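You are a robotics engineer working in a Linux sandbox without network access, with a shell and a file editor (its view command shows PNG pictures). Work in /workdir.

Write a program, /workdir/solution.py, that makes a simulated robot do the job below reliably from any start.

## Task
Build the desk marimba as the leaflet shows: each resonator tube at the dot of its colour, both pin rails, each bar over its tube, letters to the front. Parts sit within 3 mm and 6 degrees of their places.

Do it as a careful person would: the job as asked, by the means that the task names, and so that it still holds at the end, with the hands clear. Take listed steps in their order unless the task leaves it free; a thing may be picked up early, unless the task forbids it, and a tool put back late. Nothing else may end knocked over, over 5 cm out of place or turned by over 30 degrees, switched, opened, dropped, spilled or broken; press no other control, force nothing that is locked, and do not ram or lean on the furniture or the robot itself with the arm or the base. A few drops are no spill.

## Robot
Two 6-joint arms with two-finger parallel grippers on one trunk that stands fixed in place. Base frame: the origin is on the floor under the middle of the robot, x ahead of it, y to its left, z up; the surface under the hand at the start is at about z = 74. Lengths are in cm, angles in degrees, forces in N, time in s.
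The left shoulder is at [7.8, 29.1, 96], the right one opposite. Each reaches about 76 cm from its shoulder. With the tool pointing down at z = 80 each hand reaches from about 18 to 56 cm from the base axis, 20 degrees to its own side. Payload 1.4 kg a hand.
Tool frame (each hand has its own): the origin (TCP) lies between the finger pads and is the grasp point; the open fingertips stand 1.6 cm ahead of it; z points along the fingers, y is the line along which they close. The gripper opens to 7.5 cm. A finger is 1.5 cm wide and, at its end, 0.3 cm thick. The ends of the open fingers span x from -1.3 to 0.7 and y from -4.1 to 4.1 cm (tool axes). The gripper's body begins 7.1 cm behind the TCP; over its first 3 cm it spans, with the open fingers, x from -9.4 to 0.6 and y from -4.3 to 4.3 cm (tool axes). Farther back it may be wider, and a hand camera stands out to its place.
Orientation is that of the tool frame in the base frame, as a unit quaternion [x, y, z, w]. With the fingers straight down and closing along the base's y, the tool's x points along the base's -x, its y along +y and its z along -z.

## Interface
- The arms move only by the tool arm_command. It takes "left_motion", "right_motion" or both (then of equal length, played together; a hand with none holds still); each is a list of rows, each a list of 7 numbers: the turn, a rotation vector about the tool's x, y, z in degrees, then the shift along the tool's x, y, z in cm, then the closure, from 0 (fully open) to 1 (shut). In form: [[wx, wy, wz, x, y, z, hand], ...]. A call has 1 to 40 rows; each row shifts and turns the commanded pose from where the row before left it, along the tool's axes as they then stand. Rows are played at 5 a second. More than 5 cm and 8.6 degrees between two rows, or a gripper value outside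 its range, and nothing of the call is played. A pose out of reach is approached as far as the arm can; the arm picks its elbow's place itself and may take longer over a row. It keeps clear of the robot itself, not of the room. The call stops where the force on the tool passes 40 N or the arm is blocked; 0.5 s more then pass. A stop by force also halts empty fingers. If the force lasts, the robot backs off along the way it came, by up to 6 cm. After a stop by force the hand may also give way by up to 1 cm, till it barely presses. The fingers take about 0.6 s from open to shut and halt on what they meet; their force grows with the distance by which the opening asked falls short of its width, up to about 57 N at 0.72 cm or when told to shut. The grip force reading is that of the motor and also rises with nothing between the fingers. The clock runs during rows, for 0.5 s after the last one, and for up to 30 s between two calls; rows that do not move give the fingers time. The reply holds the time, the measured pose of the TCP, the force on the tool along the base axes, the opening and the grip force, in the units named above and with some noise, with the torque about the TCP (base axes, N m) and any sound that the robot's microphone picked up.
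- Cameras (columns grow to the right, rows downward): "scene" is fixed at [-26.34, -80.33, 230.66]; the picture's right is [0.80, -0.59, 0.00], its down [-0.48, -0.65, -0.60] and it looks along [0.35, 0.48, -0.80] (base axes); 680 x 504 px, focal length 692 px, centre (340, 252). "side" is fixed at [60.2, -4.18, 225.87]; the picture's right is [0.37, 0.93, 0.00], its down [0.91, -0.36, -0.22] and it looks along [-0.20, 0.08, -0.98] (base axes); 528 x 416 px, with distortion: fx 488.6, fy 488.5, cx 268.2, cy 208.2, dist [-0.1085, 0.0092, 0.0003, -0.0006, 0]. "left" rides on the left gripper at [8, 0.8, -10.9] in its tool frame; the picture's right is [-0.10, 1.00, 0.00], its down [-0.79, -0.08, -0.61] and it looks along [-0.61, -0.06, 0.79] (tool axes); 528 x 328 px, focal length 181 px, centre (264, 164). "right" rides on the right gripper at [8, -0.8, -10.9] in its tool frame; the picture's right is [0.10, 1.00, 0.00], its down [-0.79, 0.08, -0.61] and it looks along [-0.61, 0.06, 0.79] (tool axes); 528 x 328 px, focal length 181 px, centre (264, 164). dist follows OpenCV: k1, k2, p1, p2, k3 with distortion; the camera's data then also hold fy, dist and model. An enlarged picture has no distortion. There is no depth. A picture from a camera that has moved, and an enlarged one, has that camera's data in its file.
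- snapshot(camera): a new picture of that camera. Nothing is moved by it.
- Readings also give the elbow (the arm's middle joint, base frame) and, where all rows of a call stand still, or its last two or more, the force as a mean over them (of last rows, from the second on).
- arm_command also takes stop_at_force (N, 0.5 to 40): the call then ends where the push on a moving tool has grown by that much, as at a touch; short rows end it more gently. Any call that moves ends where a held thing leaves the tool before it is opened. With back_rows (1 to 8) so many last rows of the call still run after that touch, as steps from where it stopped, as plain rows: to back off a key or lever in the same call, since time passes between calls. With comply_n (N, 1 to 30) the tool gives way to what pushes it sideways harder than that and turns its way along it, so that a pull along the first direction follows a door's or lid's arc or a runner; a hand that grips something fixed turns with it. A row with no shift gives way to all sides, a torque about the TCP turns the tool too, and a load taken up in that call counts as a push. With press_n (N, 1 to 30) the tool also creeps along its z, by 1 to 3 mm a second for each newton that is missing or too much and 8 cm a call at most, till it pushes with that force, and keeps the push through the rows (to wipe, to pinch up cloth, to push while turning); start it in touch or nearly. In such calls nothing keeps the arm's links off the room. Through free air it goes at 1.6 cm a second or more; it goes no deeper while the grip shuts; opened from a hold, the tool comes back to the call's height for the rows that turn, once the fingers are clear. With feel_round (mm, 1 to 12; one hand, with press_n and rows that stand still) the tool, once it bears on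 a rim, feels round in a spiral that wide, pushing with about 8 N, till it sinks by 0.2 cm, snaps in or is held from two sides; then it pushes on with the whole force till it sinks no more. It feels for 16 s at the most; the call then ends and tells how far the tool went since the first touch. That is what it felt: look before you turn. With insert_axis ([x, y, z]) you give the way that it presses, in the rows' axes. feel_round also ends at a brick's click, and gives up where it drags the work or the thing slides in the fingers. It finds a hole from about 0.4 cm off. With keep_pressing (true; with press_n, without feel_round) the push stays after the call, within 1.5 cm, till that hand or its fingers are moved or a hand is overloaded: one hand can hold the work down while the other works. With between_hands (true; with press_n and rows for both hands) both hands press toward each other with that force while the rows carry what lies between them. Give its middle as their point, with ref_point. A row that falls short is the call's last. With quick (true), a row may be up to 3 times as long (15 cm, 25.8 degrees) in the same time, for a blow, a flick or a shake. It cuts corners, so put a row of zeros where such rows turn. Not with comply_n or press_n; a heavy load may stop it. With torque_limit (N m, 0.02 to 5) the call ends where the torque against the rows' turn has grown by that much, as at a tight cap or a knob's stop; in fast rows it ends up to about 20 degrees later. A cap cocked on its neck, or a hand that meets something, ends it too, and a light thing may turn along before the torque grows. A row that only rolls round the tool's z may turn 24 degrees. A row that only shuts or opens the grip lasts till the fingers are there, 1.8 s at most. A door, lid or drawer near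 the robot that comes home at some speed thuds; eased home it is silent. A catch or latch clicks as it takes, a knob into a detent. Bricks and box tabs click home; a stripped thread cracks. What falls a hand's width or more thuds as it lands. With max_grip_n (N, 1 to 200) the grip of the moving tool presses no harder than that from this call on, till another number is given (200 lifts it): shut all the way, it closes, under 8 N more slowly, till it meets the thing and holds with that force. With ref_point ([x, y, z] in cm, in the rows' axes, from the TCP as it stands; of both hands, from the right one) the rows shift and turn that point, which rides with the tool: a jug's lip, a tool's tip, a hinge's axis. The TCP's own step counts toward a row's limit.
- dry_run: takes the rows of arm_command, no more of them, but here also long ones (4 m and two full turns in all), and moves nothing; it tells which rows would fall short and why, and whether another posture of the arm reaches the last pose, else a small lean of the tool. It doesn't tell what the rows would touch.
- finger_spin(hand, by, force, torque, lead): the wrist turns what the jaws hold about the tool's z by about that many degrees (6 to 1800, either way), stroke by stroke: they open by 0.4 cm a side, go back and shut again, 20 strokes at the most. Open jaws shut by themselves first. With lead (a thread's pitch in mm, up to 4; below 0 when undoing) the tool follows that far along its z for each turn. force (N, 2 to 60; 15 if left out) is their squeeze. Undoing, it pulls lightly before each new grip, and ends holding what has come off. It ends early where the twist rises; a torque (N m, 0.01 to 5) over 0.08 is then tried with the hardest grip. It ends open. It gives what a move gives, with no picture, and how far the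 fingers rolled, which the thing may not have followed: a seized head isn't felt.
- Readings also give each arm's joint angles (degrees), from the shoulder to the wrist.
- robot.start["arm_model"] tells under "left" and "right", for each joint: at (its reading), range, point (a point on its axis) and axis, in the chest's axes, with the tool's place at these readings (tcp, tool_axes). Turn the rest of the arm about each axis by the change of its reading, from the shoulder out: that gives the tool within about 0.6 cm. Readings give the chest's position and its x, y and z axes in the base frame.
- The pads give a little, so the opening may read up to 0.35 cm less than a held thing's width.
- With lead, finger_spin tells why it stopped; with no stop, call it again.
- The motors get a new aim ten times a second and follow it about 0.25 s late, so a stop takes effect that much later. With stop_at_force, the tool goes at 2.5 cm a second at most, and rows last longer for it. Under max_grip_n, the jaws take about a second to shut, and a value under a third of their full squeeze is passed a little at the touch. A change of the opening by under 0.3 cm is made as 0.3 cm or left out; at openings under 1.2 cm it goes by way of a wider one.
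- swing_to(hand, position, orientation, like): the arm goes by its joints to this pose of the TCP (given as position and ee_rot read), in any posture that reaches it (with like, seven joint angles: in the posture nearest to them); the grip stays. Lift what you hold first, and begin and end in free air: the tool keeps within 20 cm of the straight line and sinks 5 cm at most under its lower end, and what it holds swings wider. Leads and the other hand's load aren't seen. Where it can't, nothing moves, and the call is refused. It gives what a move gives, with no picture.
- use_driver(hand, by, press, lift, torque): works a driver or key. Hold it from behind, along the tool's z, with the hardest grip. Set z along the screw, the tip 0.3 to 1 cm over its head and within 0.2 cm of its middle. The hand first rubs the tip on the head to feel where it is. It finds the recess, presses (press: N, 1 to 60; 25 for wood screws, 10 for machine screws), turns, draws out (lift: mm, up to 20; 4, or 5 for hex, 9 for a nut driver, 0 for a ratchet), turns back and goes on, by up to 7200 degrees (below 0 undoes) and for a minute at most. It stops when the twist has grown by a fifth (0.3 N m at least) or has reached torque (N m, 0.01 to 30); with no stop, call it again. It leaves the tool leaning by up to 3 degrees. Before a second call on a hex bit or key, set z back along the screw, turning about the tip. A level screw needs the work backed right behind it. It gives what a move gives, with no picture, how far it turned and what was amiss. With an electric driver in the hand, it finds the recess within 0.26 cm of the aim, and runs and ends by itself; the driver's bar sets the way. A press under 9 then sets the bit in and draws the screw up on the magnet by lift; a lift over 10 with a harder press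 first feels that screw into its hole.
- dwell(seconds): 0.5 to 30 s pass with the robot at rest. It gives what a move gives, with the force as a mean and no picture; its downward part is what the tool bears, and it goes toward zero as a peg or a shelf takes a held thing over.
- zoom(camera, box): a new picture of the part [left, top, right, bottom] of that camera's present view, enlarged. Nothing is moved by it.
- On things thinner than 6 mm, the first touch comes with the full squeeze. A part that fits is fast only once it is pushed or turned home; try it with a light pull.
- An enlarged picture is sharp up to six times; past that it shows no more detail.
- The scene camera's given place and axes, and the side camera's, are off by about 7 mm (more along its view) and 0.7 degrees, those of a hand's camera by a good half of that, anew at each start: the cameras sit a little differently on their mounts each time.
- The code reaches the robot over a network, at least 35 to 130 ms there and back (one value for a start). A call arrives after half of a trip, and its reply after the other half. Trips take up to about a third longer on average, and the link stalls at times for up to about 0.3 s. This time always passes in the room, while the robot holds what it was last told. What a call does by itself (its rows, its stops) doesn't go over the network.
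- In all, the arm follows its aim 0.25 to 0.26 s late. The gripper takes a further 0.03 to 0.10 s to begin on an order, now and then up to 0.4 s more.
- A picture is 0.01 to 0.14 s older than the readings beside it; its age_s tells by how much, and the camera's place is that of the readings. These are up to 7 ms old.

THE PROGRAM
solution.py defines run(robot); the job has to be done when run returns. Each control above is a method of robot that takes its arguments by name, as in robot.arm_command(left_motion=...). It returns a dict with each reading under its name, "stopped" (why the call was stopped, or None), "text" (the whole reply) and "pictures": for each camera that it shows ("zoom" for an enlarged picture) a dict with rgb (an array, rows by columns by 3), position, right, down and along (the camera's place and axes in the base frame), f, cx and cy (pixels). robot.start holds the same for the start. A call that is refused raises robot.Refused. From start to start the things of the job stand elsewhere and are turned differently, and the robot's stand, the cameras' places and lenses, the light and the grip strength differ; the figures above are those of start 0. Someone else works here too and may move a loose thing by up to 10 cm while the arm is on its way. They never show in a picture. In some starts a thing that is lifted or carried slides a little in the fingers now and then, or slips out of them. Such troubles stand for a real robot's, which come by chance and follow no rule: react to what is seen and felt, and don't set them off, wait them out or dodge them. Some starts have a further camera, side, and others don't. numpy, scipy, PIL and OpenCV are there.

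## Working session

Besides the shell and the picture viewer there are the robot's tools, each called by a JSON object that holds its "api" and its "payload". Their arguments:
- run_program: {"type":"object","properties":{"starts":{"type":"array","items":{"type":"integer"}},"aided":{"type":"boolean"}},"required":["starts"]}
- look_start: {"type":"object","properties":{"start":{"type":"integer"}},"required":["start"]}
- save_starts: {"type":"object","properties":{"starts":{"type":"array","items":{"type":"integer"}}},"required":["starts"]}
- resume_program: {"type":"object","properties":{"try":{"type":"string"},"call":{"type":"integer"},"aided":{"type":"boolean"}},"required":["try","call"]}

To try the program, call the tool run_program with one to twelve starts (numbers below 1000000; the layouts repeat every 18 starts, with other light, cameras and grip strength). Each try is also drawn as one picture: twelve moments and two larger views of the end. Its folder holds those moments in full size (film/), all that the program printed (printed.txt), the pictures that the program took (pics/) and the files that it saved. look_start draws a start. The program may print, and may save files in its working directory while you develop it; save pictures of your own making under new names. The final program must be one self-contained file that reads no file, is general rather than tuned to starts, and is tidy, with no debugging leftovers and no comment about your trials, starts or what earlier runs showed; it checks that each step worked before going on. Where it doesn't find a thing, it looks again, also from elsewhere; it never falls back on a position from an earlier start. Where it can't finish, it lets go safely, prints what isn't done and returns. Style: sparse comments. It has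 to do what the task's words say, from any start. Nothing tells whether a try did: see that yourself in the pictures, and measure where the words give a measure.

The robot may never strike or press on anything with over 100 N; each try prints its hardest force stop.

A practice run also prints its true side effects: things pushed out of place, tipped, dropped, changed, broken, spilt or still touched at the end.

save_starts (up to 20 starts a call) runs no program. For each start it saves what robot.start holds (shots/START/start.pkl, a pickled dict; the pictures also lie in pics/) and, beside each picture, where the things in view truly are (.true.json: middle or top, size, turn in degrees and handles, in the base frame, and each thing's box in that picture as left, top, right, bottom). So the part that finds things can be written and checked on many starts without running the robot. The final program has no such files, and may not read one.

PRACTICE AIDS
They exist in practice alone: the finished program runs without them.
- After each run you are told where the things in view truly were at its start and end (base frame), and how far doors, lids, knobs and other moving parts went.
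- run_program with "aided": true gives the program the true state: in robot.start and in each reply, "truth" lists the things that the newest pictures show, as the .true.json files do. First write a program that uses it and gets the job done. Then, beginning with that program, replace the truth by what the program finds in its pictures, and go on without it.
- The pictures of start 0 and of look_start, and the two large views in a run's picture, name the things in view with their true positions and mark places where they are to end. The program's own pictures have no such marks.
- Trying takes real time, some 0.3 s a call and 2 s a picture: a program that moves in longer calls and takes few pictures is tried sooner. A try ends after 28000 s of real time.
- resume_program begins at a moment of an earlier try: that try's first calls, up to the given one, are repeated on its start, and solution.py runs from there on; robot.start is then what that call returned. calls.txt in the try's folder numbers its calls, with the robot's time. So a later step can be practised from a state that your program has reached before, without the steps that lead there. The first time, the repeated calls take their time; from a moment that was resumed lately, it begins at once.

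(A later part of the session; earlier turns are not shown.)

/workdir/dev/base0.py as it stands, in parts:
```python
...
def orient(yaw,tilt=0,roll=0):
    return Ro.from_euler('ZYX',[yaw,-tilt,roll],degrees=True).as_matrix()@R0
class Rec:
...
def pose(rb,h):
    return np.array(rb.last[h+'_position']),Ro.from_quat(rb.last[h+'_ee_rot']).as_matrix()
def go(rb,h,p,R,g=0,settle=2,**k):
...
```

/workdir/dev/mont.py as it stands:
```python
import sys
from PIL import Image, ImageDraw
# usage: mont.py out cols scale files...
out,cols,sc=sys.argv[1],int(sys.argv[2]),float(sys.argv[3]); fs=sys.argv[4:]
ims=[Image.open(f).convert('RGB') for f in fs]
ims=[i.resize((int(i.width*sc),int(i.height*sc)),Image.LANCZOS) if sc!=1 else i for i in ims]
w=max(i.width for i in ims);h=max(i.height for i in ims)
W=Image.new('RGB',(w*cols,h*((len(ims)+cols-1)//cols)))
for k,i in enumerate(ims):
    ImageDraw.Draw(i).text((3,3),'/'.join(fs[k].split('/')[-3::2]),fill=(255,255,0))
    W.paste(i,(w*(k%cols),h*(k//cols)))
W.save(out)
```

View /tmp/a.png

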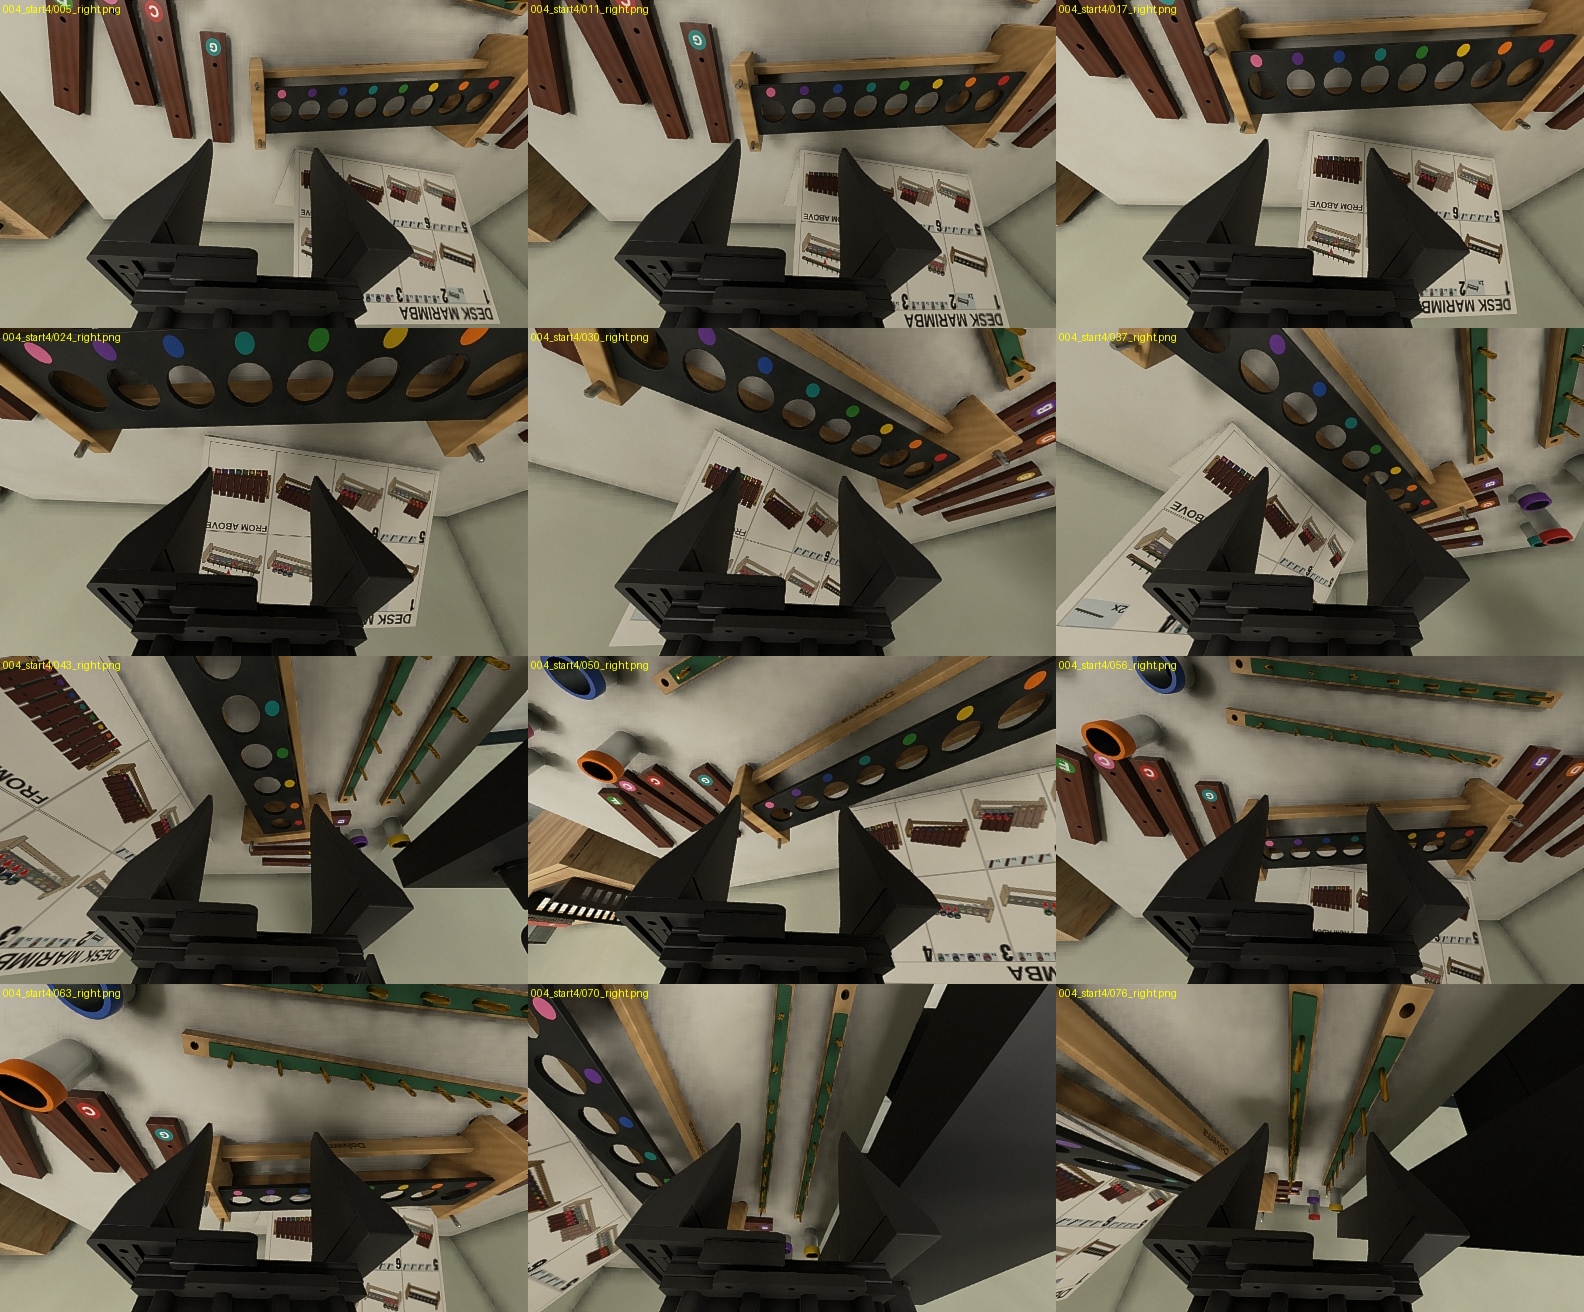

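```bash
cd /workdir; cat > /tmp/g.py <<'E'
import numpy as np, json
def cam(n): return {k:np.array(v) for k,v in json.load(open(f'runs/002_start6/pics/{n:03d}_zoom.json')).items()}
def ray(c,u,v): return c['along']+c['right']*(u-c['cx'])/c['f']+c['down']*(v-c['cy'])/c['f']
def at(c,u,v,z):
    d=ray(c,u,v); return c['position']+d*(z-c['position'][2])/d[2]
a=np.radians(-112); M=np.array([[np.cos(a),np.sin(a),0],[-np.sin(a),np.cos(a),0],[0,0,1]]); C=np.array([44.9,4.6,74])
def F(c,u,v,z): return (M@(at(c,u,v,74+z)-C)).round(2)
def H(c,u,v,p):
    d=ray(c,u,v); t=(p[:2]-c['position'][:2])@d[:2]/(d[:2]@d[:2]); return round((c['position']+t*d)[2]-74,2)
c=cam(6)
print('bottom',F(c,135,455,.3),F(c,508,462,.3),'h',H(c,126,275,at(c,135,455,74.3)),H(c,515,283,at(c,508,462,74.3)))
for z in (8,8.2):
  print(z,[F(c,*p,z) for p in [(126,275),(515,283),(127,241),(513,249),(183,261),(457,265),(173,261),(193,261)]],H(c,182,208,at(c,183,261,74+z)))
for z in (7,7.5):
  print('plate',z,[F(c,*p,z) for p in [(241,205),(247,125),(253,49),(223,205),(259,205),(274,209),(374,209),(324,176),(324,241),(213,240),(432,240)]])
c=cam(7)
print([F(c,*p,8.2) for p in [(539,69),(539,92),(496,78),(157,100)]],[F(c,*p,.3) for p in [(162,243),(532,251)]])
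for z in (7,7.5):print([F(c,*p,z) for p in [(279,127),(274,183),(269,242),(264,305),(258,371),(253,441),(261,98),(433,101)]])
c=cam(8)
print('rail',[F(c,*p,0) for p in [(434,229),(466,219)]],H(c,432,206,at(c,434,229,74)),[F(c,*p,1.1) for p in [(432,206),(466,197),(441,187),(432,187),(450,187),(418,168),(446,160)]],[F(c,*p,1.3) for p in [(421,130),(396,67)]],H(c,417,82,at(c,421,130,75.3)))
c=cam(10)
P=[at(c,*p,75.5) for p in [(36,216),(52,305),(589,167),(626,252),(173,248),(484,220),(98,255),(65,255),(132,255),(163,248),(184,248)]]
e=(P[2]+P[3]-P[0]-P[1]);e/=np.linalg.norm(e);m=sum(P[:4])/4
print([(round((p-m)@e,2),round(np.cross(e,p-m)[2],2)) for p in P])
c=cam(9)
print([np.linalg.norm(at(c,*p,z)-at(c,*q,z)).round(2) for p,q,z in [((317,268),(478,268),79),((335,263),(459,263),79.3),((337,400),(470,400),74.5),((321,262),(474,262),79.3)]],H(c,397,371,at(c,397,333,79.3)))
E
python3 /tmp/g.py | sed 's/array//g; s/np.float64//g'; ls runs/004*/pics/*.png | xargs -n1 basename | tr '\n' ' '
```

```text
bottom [16.1  -6.61  0.3 ] [16.16  5.53  0.3 ] h 7.95 7.9
8 [([16.16, -6.56,  8.  ]), ([16.27,  5.48,  8.  ]), ([14.5 , -6.65,  8.  ]), ([14.62,  5.45,  8.  ]), ([15.44, -4.83,  8.  ]), ([15.44,  3.69,  8.  ]), ([15.45, -5.15,  8.  ]), ([15.43, -4.52,  8.  ])] 10.11
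8.2 [([16.39, -6.53,  8.2 ]), ([16.51,  5.46,  8.2 ]), ([14.74, -6.63,  8.2 ]), ([14.86,  5.44,  8.2 ]), ([15.68, -4.81,  8.2 ]), ([15.68,  3.69,  8.2 ]), ([15.69, -5.12,  8.2 ]), ([15.67, -4.5 ,  8.2 ])] 10.31
plate 7 [([11.36, -3.25,  7.  ]), ([ 7.06, -3.25,  7.  ]), ([ 2.69, -3.25,  7.  ]), ([11.37, -3.83,  7.  ]), ([11.34, -2.66,  7.  ]), ([11.54, -2.17,  7.  ]), ([11.47,  1.07,  7.  ]), ([ 9.77, -0.6 ,  7.  ]), ([13.14, -0.51,  7.  ]), ([13.17, -4.05,  7.  ]), ([13.01,  2.94,  7.  ])]
plate 7.5 [([11.98, -3.2 ,  7.5 ]), ([ 7.72, -3.21,  7.5 ]), ([ 3.39, -3.21,  7.5 ]), ([11.99, -3.78,  7.5 ]), ([11.97, -2.63,  7.5 ]), ([12.16, -2.14,  7.5 ]), ([12.09,  1.07,  7.5 ]), ([10.41, -0.58,  7.5 ]), ([13.75, -0.49,  7.5 ]), ([13.78, -4.01,  7.5 ]), ([13.62,  2.93,  7.5 ])]
[([-21.85,   7.33,   8.2 ]), ([-19.95,   7.27,   8.2 ]), ([-21.06,   5.56,   8.2 ]), ([-18.96,  -8.05,   8.2 ])] [([-20.88,  -8.28,   0.3 ]), ([-20.59,   7.33,   0.3 ])]
[([-19.01,  -3.18,   7.  ]), ([-14.64,  -3.21,   7.  ]), ([-10.29,  -3.22,   7.  ]), ([-5.91, -3.23,  7.  ]), ([-1.6 , -3.26,  7.  ]), ([ 2.69, -3.25,  7.  ]), ([-21.36,  -4.  ,   7.  ]), ([-21.27,   3.03,   7.  ])]
[([-18.14,  -3.14,   7.5 ]), ([-13.8 ,  -3.17,   7.5 ]), ([-9.48, -3.18,  7.5 ]), ([-5.14, -3.19,  7.5 ]), ([-0.87, -3.22,  7.5 ]), ([ 3.39, -3.21,  7.5 ]), ([-20.46,  -3.96,   7.5 ]), ([-20.37,   3.02,   7.5 ])]
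rail [([23.48, -9.53,  0.  ]), ([22.86, -8.22,  0.  ])] 1.4 [([23.18, -9.57,  1.1 ]), ([22.62, -8.18,  1.1 ]), ([22.06, -9.3 ,  1.1 ]), ([22.06, -9.69,  1.1 ]), ([22.05, -8.92,  1.1 ]), ([ 20.94, -10.42,   1.1 ]), ([20.42, -9.25,  1.1 ])] [([ 18.79, -10.51,   1.3 ]), ([ 14.72, -12.1 ,   1.3 ])] 4.17
[((-9.28), (1.68)), ((-9.36), (-1.68)), ((9.32), (1.67)), ((9.33), (-1.67)), ((-5.11), (0.0)), ((5.18), (-0.0)), ((-7.56), (-0.01)), ((-8.62), (0.11)), ((-6.48), (-0.12)), ((-5.43), (0.04)), ((-4.76), (-0.03))]
[(3.59), (2.76), (3.07), (3.4)] 3.81
000_left.png 000_right.png 000_scene.png 000_side.png 005_right.png 006_zoom.png 007_zoom.png 008_zoom.png 011_right.png 012_zoom.png 013_zoom.png 014_zoom.png 017_right.png 018_zoom.png 019_zoom.png 020_zoom.png 024_right.png 025_zoom.png 026_zoom.png 027_zoom.png 030_right.png 031_zoom.png 032_zoom.png 033_zoom.png 037_right.png 038_zoom.png 039_zoom.png 040_zoom.png 043_right.png 044_zoom.png 045_zoom.png 046_zoom.png 050_right.png 051_zoom.png 052_zoom.png 053_zoom.png 056_right.png 057_zoom.png 058_zoom.png 059_zoom.png 063_right.png 064_zoom.png 065_zoom.png 066_zoom.png 070_right.png 071_zoom.png 072_zoom.png 073_zoom.png 076_right.png 077_zoom.png 078_zoom.png 079_zoom.png 084_right.png 085_zoom.png 086_zoom.png 087_zoom.png 091_right.png 092_zoom.png 093_zoom.png 094_zoom.png 098_right.png 099_zoom.png 100_zoom.png 101_zoom.png 105_right.png 106_zoom.png 107_zoom.png 108_zoom.png 111_right.png 112_zoom.png 113_zoom.png 114_zoom.png 118_right.png 119_zoom.png 121_right.png 122_zoom.png 125_right.png 126_zoom.png 128_right.png 129_zoom.png 134_left.png 135_zoom.png 136_zoom.png 137_zoom.png 140_left.png 141_zoom.png 142_zoom.png 143_zoom.png 147_left.png 148_zoom.png 149_zoom.png 150_zoom.png 153_left.png 154_zoom.png 155_zoom.png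 156_zoom.png 160_left.png 161_zoom.png 162_zoom.png 163_zoom.png 166_left.png 167_zoom.png 169_zoom.png 170_zoom.png 173_left.png 174_zoom.png 175_zoom.png 176_zoom.png 180_left.png 181_zoom.png 182_zoom.png 183_zoom.png 186_left.png 187_zoom.png 188_zoom.png 189_zoom.png 193_left.png 194_zoom.png 195_zoom.png 196_zoom.png 199_left.png 200_zoom.png 201_zoom.png 202_zoom.png 205_scene.png 206_side.png 
```

```bash
cd /workdir; P=runs/004_start4/pics; python3 dev/mont.py /tmp/a.png 3 1 $P/{018,065,077,079,099,106,122,126,129}_zoom.png
```

```text
(no output)
```

View /tmp/a.png

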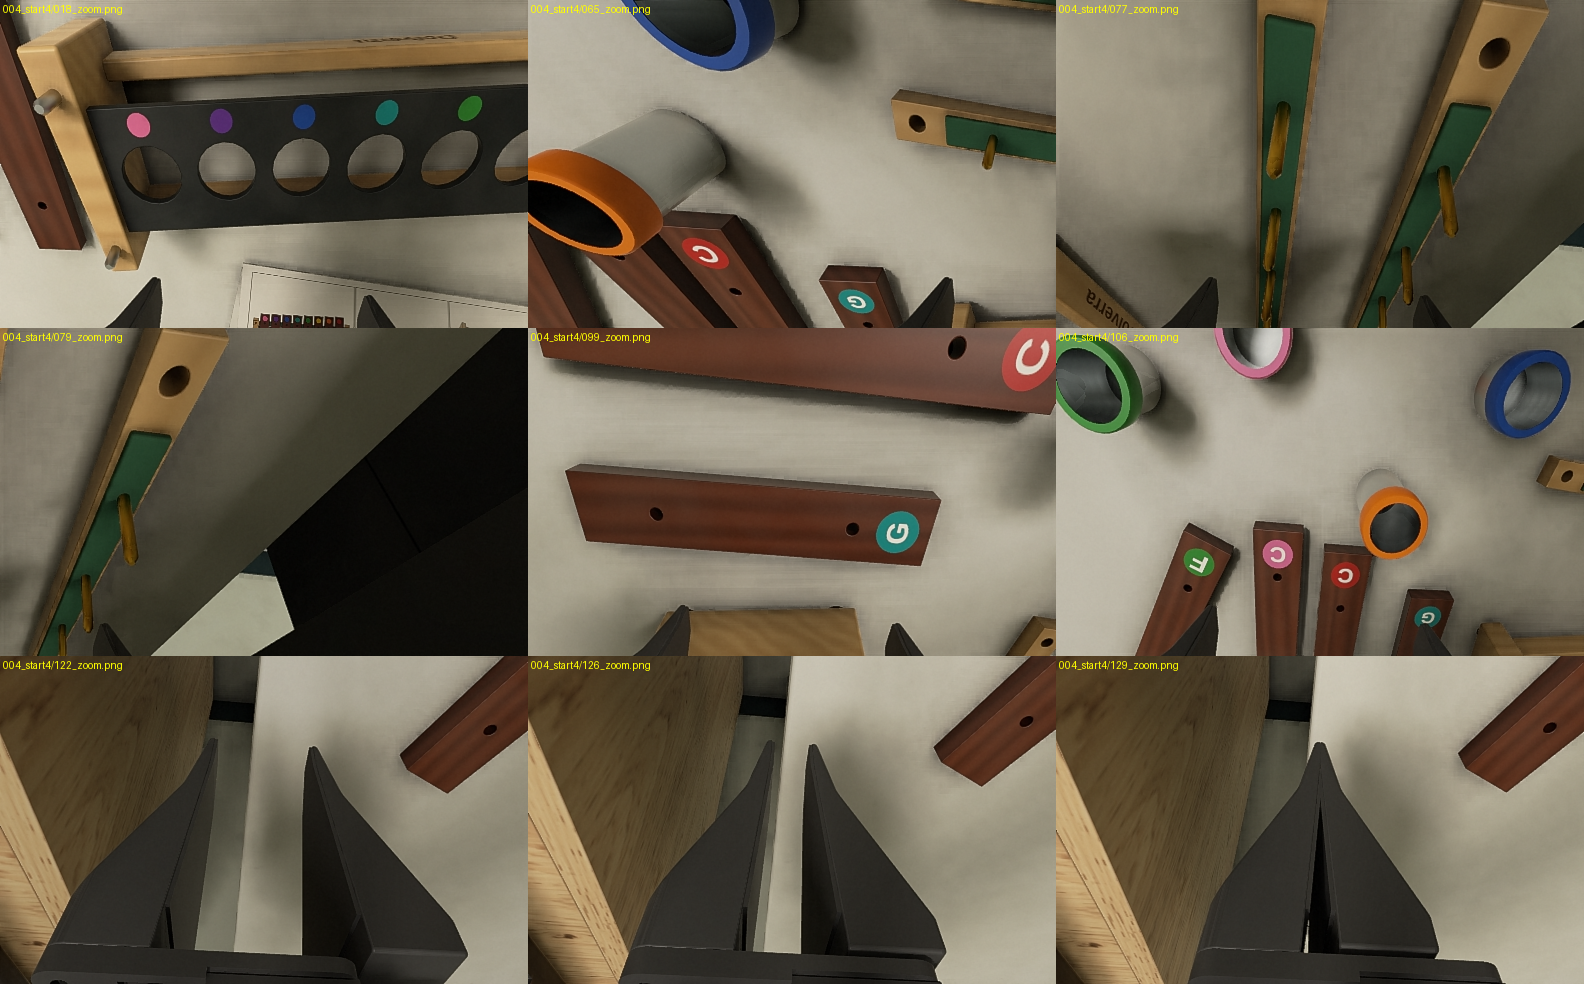

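```bash
cd /workdir; python3 dev/mont.py /tmp/b.png 4 0.8 shots/{1,2,3,5,7,9,10,11,12,14,15,17}/pics/000_left.png
```

```text
(no output)
```

View /tmp/b.png

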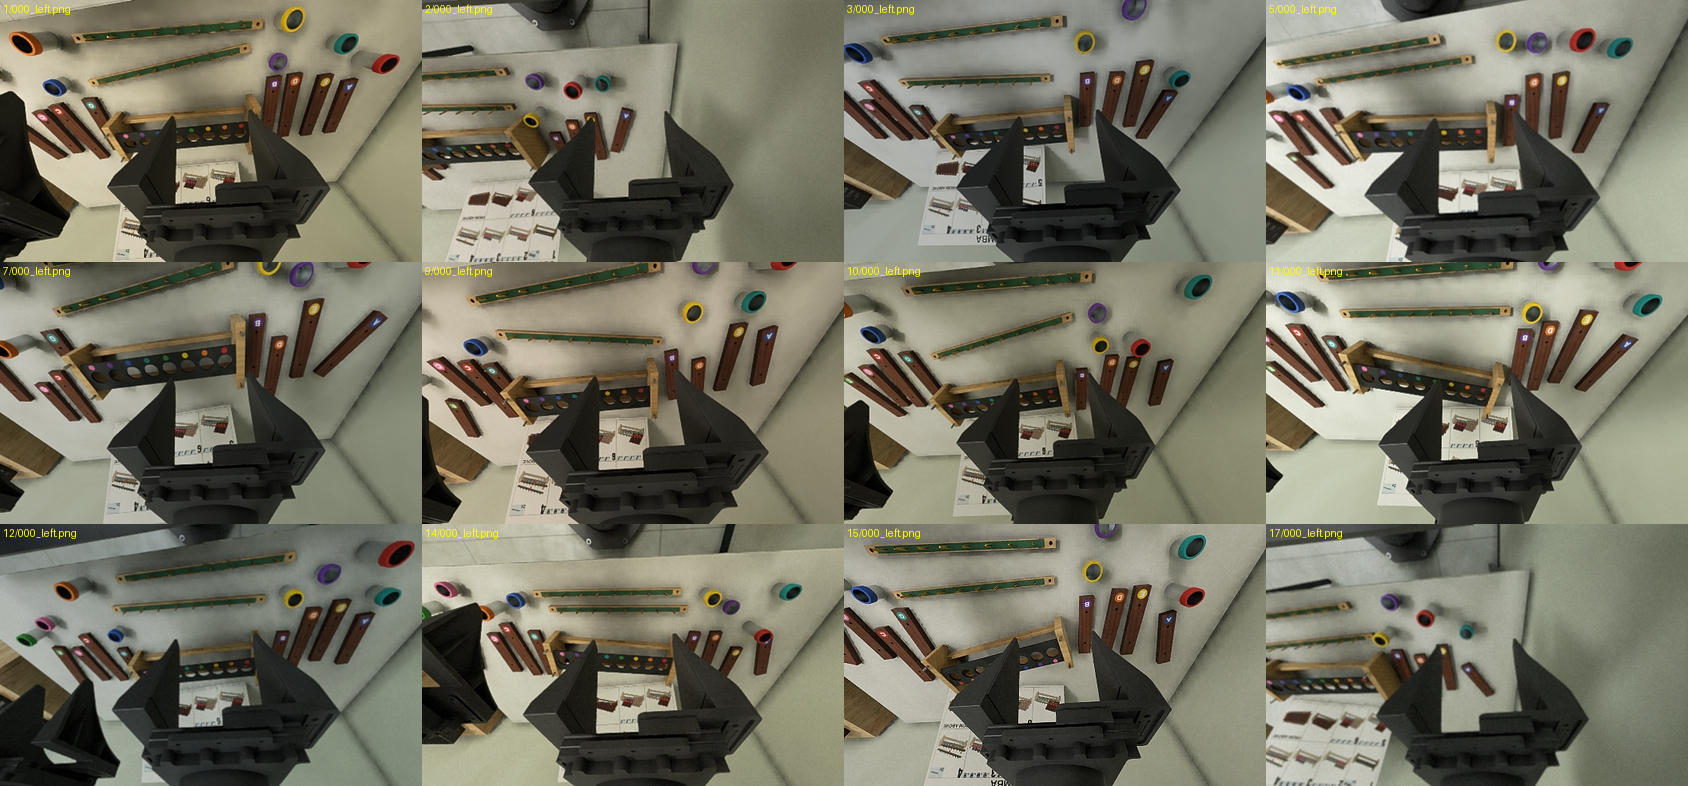

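```bash
cd /workdir; cat > /tmp/k.py <<'E'
import pickle,numpy as np
for s in (0,2,6,17):
  d=pickle.load(open(f'shots/{s}/start.pkl','rb'))
  for h in('left','right'):
    m=d['arm_model'][h]; P=np.array(m['point']); q=m['at']; A=np.array(m['axis']); R=np.array(m['tool_axes'])
    n=np.linalg.norm
    def ang(v): return np.degrees(np.arctan2(np.cross(A[1],[0,0,1])@v,v[2]))
    W=P[5]+A[5]*((P[6]-P[5])@A[5])
    print(h,P[0],np.round([n((P[1]-P[0])[:2]),n(P[3]-P[1]),n(P[4]-P[3]),n(W-P[4]),ang(P[3]-P[1])-q[1],ang(P[4]-P[3])-q[1]-q[3],ang(W-P[4])%360-q[1]-q[3]-q[4]],2),(R@(W-m['tcp'])).round(2))
E
python3 /tmp/k.py
cat dev/base0.py - > solution.py <<'E'
def run(robot):
    rb=Rec(robot)
    go(rb,'left',[28,35,99],orient(0))
    c=robot.start['pictures']['scene']
    p=np.array([32,-28,98.])
    v=p+[0,0,8]-c['position']; v/=np.linalg.norm(v)
    z=np.array([0,0,-1.]); z-=v*(z@v); z/=np.linalg.norm(z)
    w=np.cross(v,z)
    out=[]
    for x,g in ((w,0),(-v,0),(-v,.55),(-v,1),(v,.55)):
        R=np.stack([x,np.cross(z,x),z],1)
        if x is v: go(rb,'right',p,np.stack([w,np.cross(z,w),z],1),g)
        go(rb,'right',p,R,g);go(rb,'right',p,R,g,5)
        d=p-12*z-2*x-c['position']; u=c['cx']+c['f']*(d@c['right'])/(d@c['along']); vv=c['cy']+c['f']*(d@c['down'])/(d@c['along'])
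        r=rb.zoom(camera='scene',box=[max(0,u-175),max(0,vv-130),u+175,vv+130])
        out.append((r['pictures']['zoom'],pose(rb,'right'),rb.last['right_finger_gap']))
    pickle.dump(out,open('grip.pkl','wb'))
E
```

```text
left [ 6.   30.   -4.09] [  2.    26.4   25.23   7.4   -0.   -13.76   0.04] [ -4.4   -0.   -16.63]
right [  6.   -30.    -4.09] [  2.    26.4   25.22   7.4   -0.   -13.76   0.  ] [ -4.39  -0.   -16.64]
left [ 6.   30.   -4.09] [ 2.000e+00  2.640e+01  2.522e+01  7.400e+00  1.000e-02 -1.377e+01
  0.000e+00] [ -4.41   0.   -16.63]
right [  6.   -30.    -4.09] [ 2.000e+00  2.640e+01  2.523e+01  7.400e+00 -1.000e-02 -1.375e+01
  7.000e-02] [ -4.39  -0.   -16.63]
left [ 6.   30.   -4.09] [  2.    26.4   25.23   7.4    0.   -13.78   0.  ] [ -4.41  -0.   -16.63]
right [  6.   -30.    -4.09] [ 2.000e+00  2.640e+01  2.522e+01  7.400e+00  1.000e-02 -1.377e+01
 -4.000e-02] [ -4.4    0.   -16.63]
left [ 6.   30.   -4.09] [ 2.000e+00  2.640e+01  2.523e+01  7.400e+00 -1.000e-02 -1.377e+01
  3.000e-02] [ -4.4   -0.   -16.63]
right [  6.   -30.    -4.09] [ 2.000e+00  2.640e+01  2.522e+01  7.390e+00  2.000e-02 -1.375e+01
  1.000e-02] [ -4.4   -0.   -16.64]
```

{"api": "run_program", "payload": {"starts": [16]}}

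```text
start 16: the program ran to its end; ended at 27 s after 17 calls; force stops 0; side effects: none; picture: runs/005_start16/film.png
truly, at the start (base frame, cm): marimba frame middle [43.2, 16.1, 78.9], turned -84.0 degrees; resonator tube middle [27.1, 52.5, 77.7], turned -94.0 degrees; tone bar middle [46.0, -16.5, 74.7], turned -88.0 degrees; resonator tube middle [29.6, -7.8, 77.2], turned -74.0 degrees; tone bar middle [38.7, 44.2, 74.7], turned -88.0 degrees; resonator tube middle [20.1, 36.8, 76.8], turned -115.0 degrees; tone bar middle [44.7, 50.2, 74.7], turned -85.0 degrees; resonator tube middle [23.6, -29.8, 76.6], turned -71.0 degrees; tone bar middle [42.2, -31.6, 74.7], turned -97.0 degrees; resonator tube middle [22.5, 59.3, 76.3], turned -124.0 degrees; tone bar middle [44.8, -8.7, 74.7], turned -92.0 degrees; resonator tube middle [22.8, -9.8, 76.0], turned -66.0 degrees; tone bar middle [36.3, 62.6, 74.7], turned -107.0 degrees; resonator tube middle [23.1, 45.0, 75.7], turned -102.0 degrees; tone bar middle [39.5, 38.5, 74.7], turned -90.0 degrees; resonator tube middle [28.4, -20.9, 75.6], turned -100.0 degrees
truly, at the end (base frame, cm): marimba frame middle [43.2, 16.1, 78.9], turned -84.0 degrees; resonator tube middle [27.1, 52.5, 77.7], turned -94.0 degrees; tone bar middle [46.0, -16.5, 74.7], turned -88.0 degrees; resonator tube middle [29.6, -7.8, 77.2], turned -74.0 degrees; tone bar middle [38.7, 44.2, 74.7], turned -88.0 degrees; resonator tube middle [20.1, 36.8, 76.8], turned -115.0 degrees; tone bar middle [44.7, 50.2, 74.7], turned -85.0 degrees; resonator tube middle [23.6, -29.8, 76.6], turned -71.0 degrees; tone bar middle [42.2, -31.6, 74.7], turned -97.0 degrees; resonator tube middle [22.5, 59.3, 76.3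], turned -124.0 degrees; tone bar middle [44.8, -8.7, 74.7], turned -92.0 degrees; resonator tube middle [22.8, -9.8, 76.0], turned -66.0 degrees; tone bar middle [36.3, 62.6, 74.7], turned -107.0 degrees; resonator tube middle [23.1, 45.0, 75.7], turned -102.0 degrees; tone bar middle [39.5, 38.5, 74.7], turned -90.0 degrees; resonator tube middle [28.4, -20.9, 75.6], turned -100.0 degrees
```

```bash
cd /workdir; cat runs/005*/log.txt | tail -4; cat > /tmp/v.py <<'E'
import pickle,numpy as np,cv2,glob
out=pickle.load(open(glob.glob('runs/005*/grip.pkl')[0],'rb'))
ims=[]
for i,(c,(p,R),gap) in enumerate(out[:3]+out[4:]):
    im=cv2.resize((255*(c['rgb'][:,:,::-1]/255)**.6).astype(np.uint8),None,fx=1.4,fy=1.4)
    def pr(q):
        d=p+R@np.array(q,float)-c['position']; return (int(1.4*(c['cx']+c['f']*(d@c['right'])/(d@c['along']))),int(1.4*(c['cy']+c['f']*(d@c['down'])/(d@c['along']))))
    for a in range(-14,13,2):
        for z in range(-26,3,2):
            q=(a,0,z) if i==0 else (-3,a,z)
            cv2.circle(im,pr(q),2 if a%10 or z%10 else 4,(0,0,255) if a and z else (0,255,0),-1)
    ims.append(im[:,100:850]); print(gap)
cv2.imwrite('/tmp/a.png',np.vstack([np.hstack(ims[:2]),np.hstack(ims[2:4])]))
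E
python3 /tmp/v.py
```

```text
12 right to [ 32. -28.  98.] err [-0.05  0.04  0.  ] [-0.   0.3  0.2] [38.5, 9.8, 0.0, 116.7, 75.8, 135.6, -60.6] None
14 right to [ 32. -28.  98.] err [-0.13  0.2  -0.34] [0.3 0.5 0.2] [30.8, 12.8, 0.0, 105.0, 76.7, 137.6, 18.7] None
15 right to [ 32. -28.  98.] err [ 0.08 -0.06  0.13] [ 0.2 -0.4 -0.2] [26.1, -0.7, 0.0, 110.9, 78.8, 138.9, 102.4] None
16 right to [ 32. -28.  98.] err [0.01 0.01 0.07] [ 0.2 -0.2  0.1] [26.3, -0.8, 0.0, 111.1, 78.8, 138.9, 102.4] None
7.5
7.5
3.41
3.41
```

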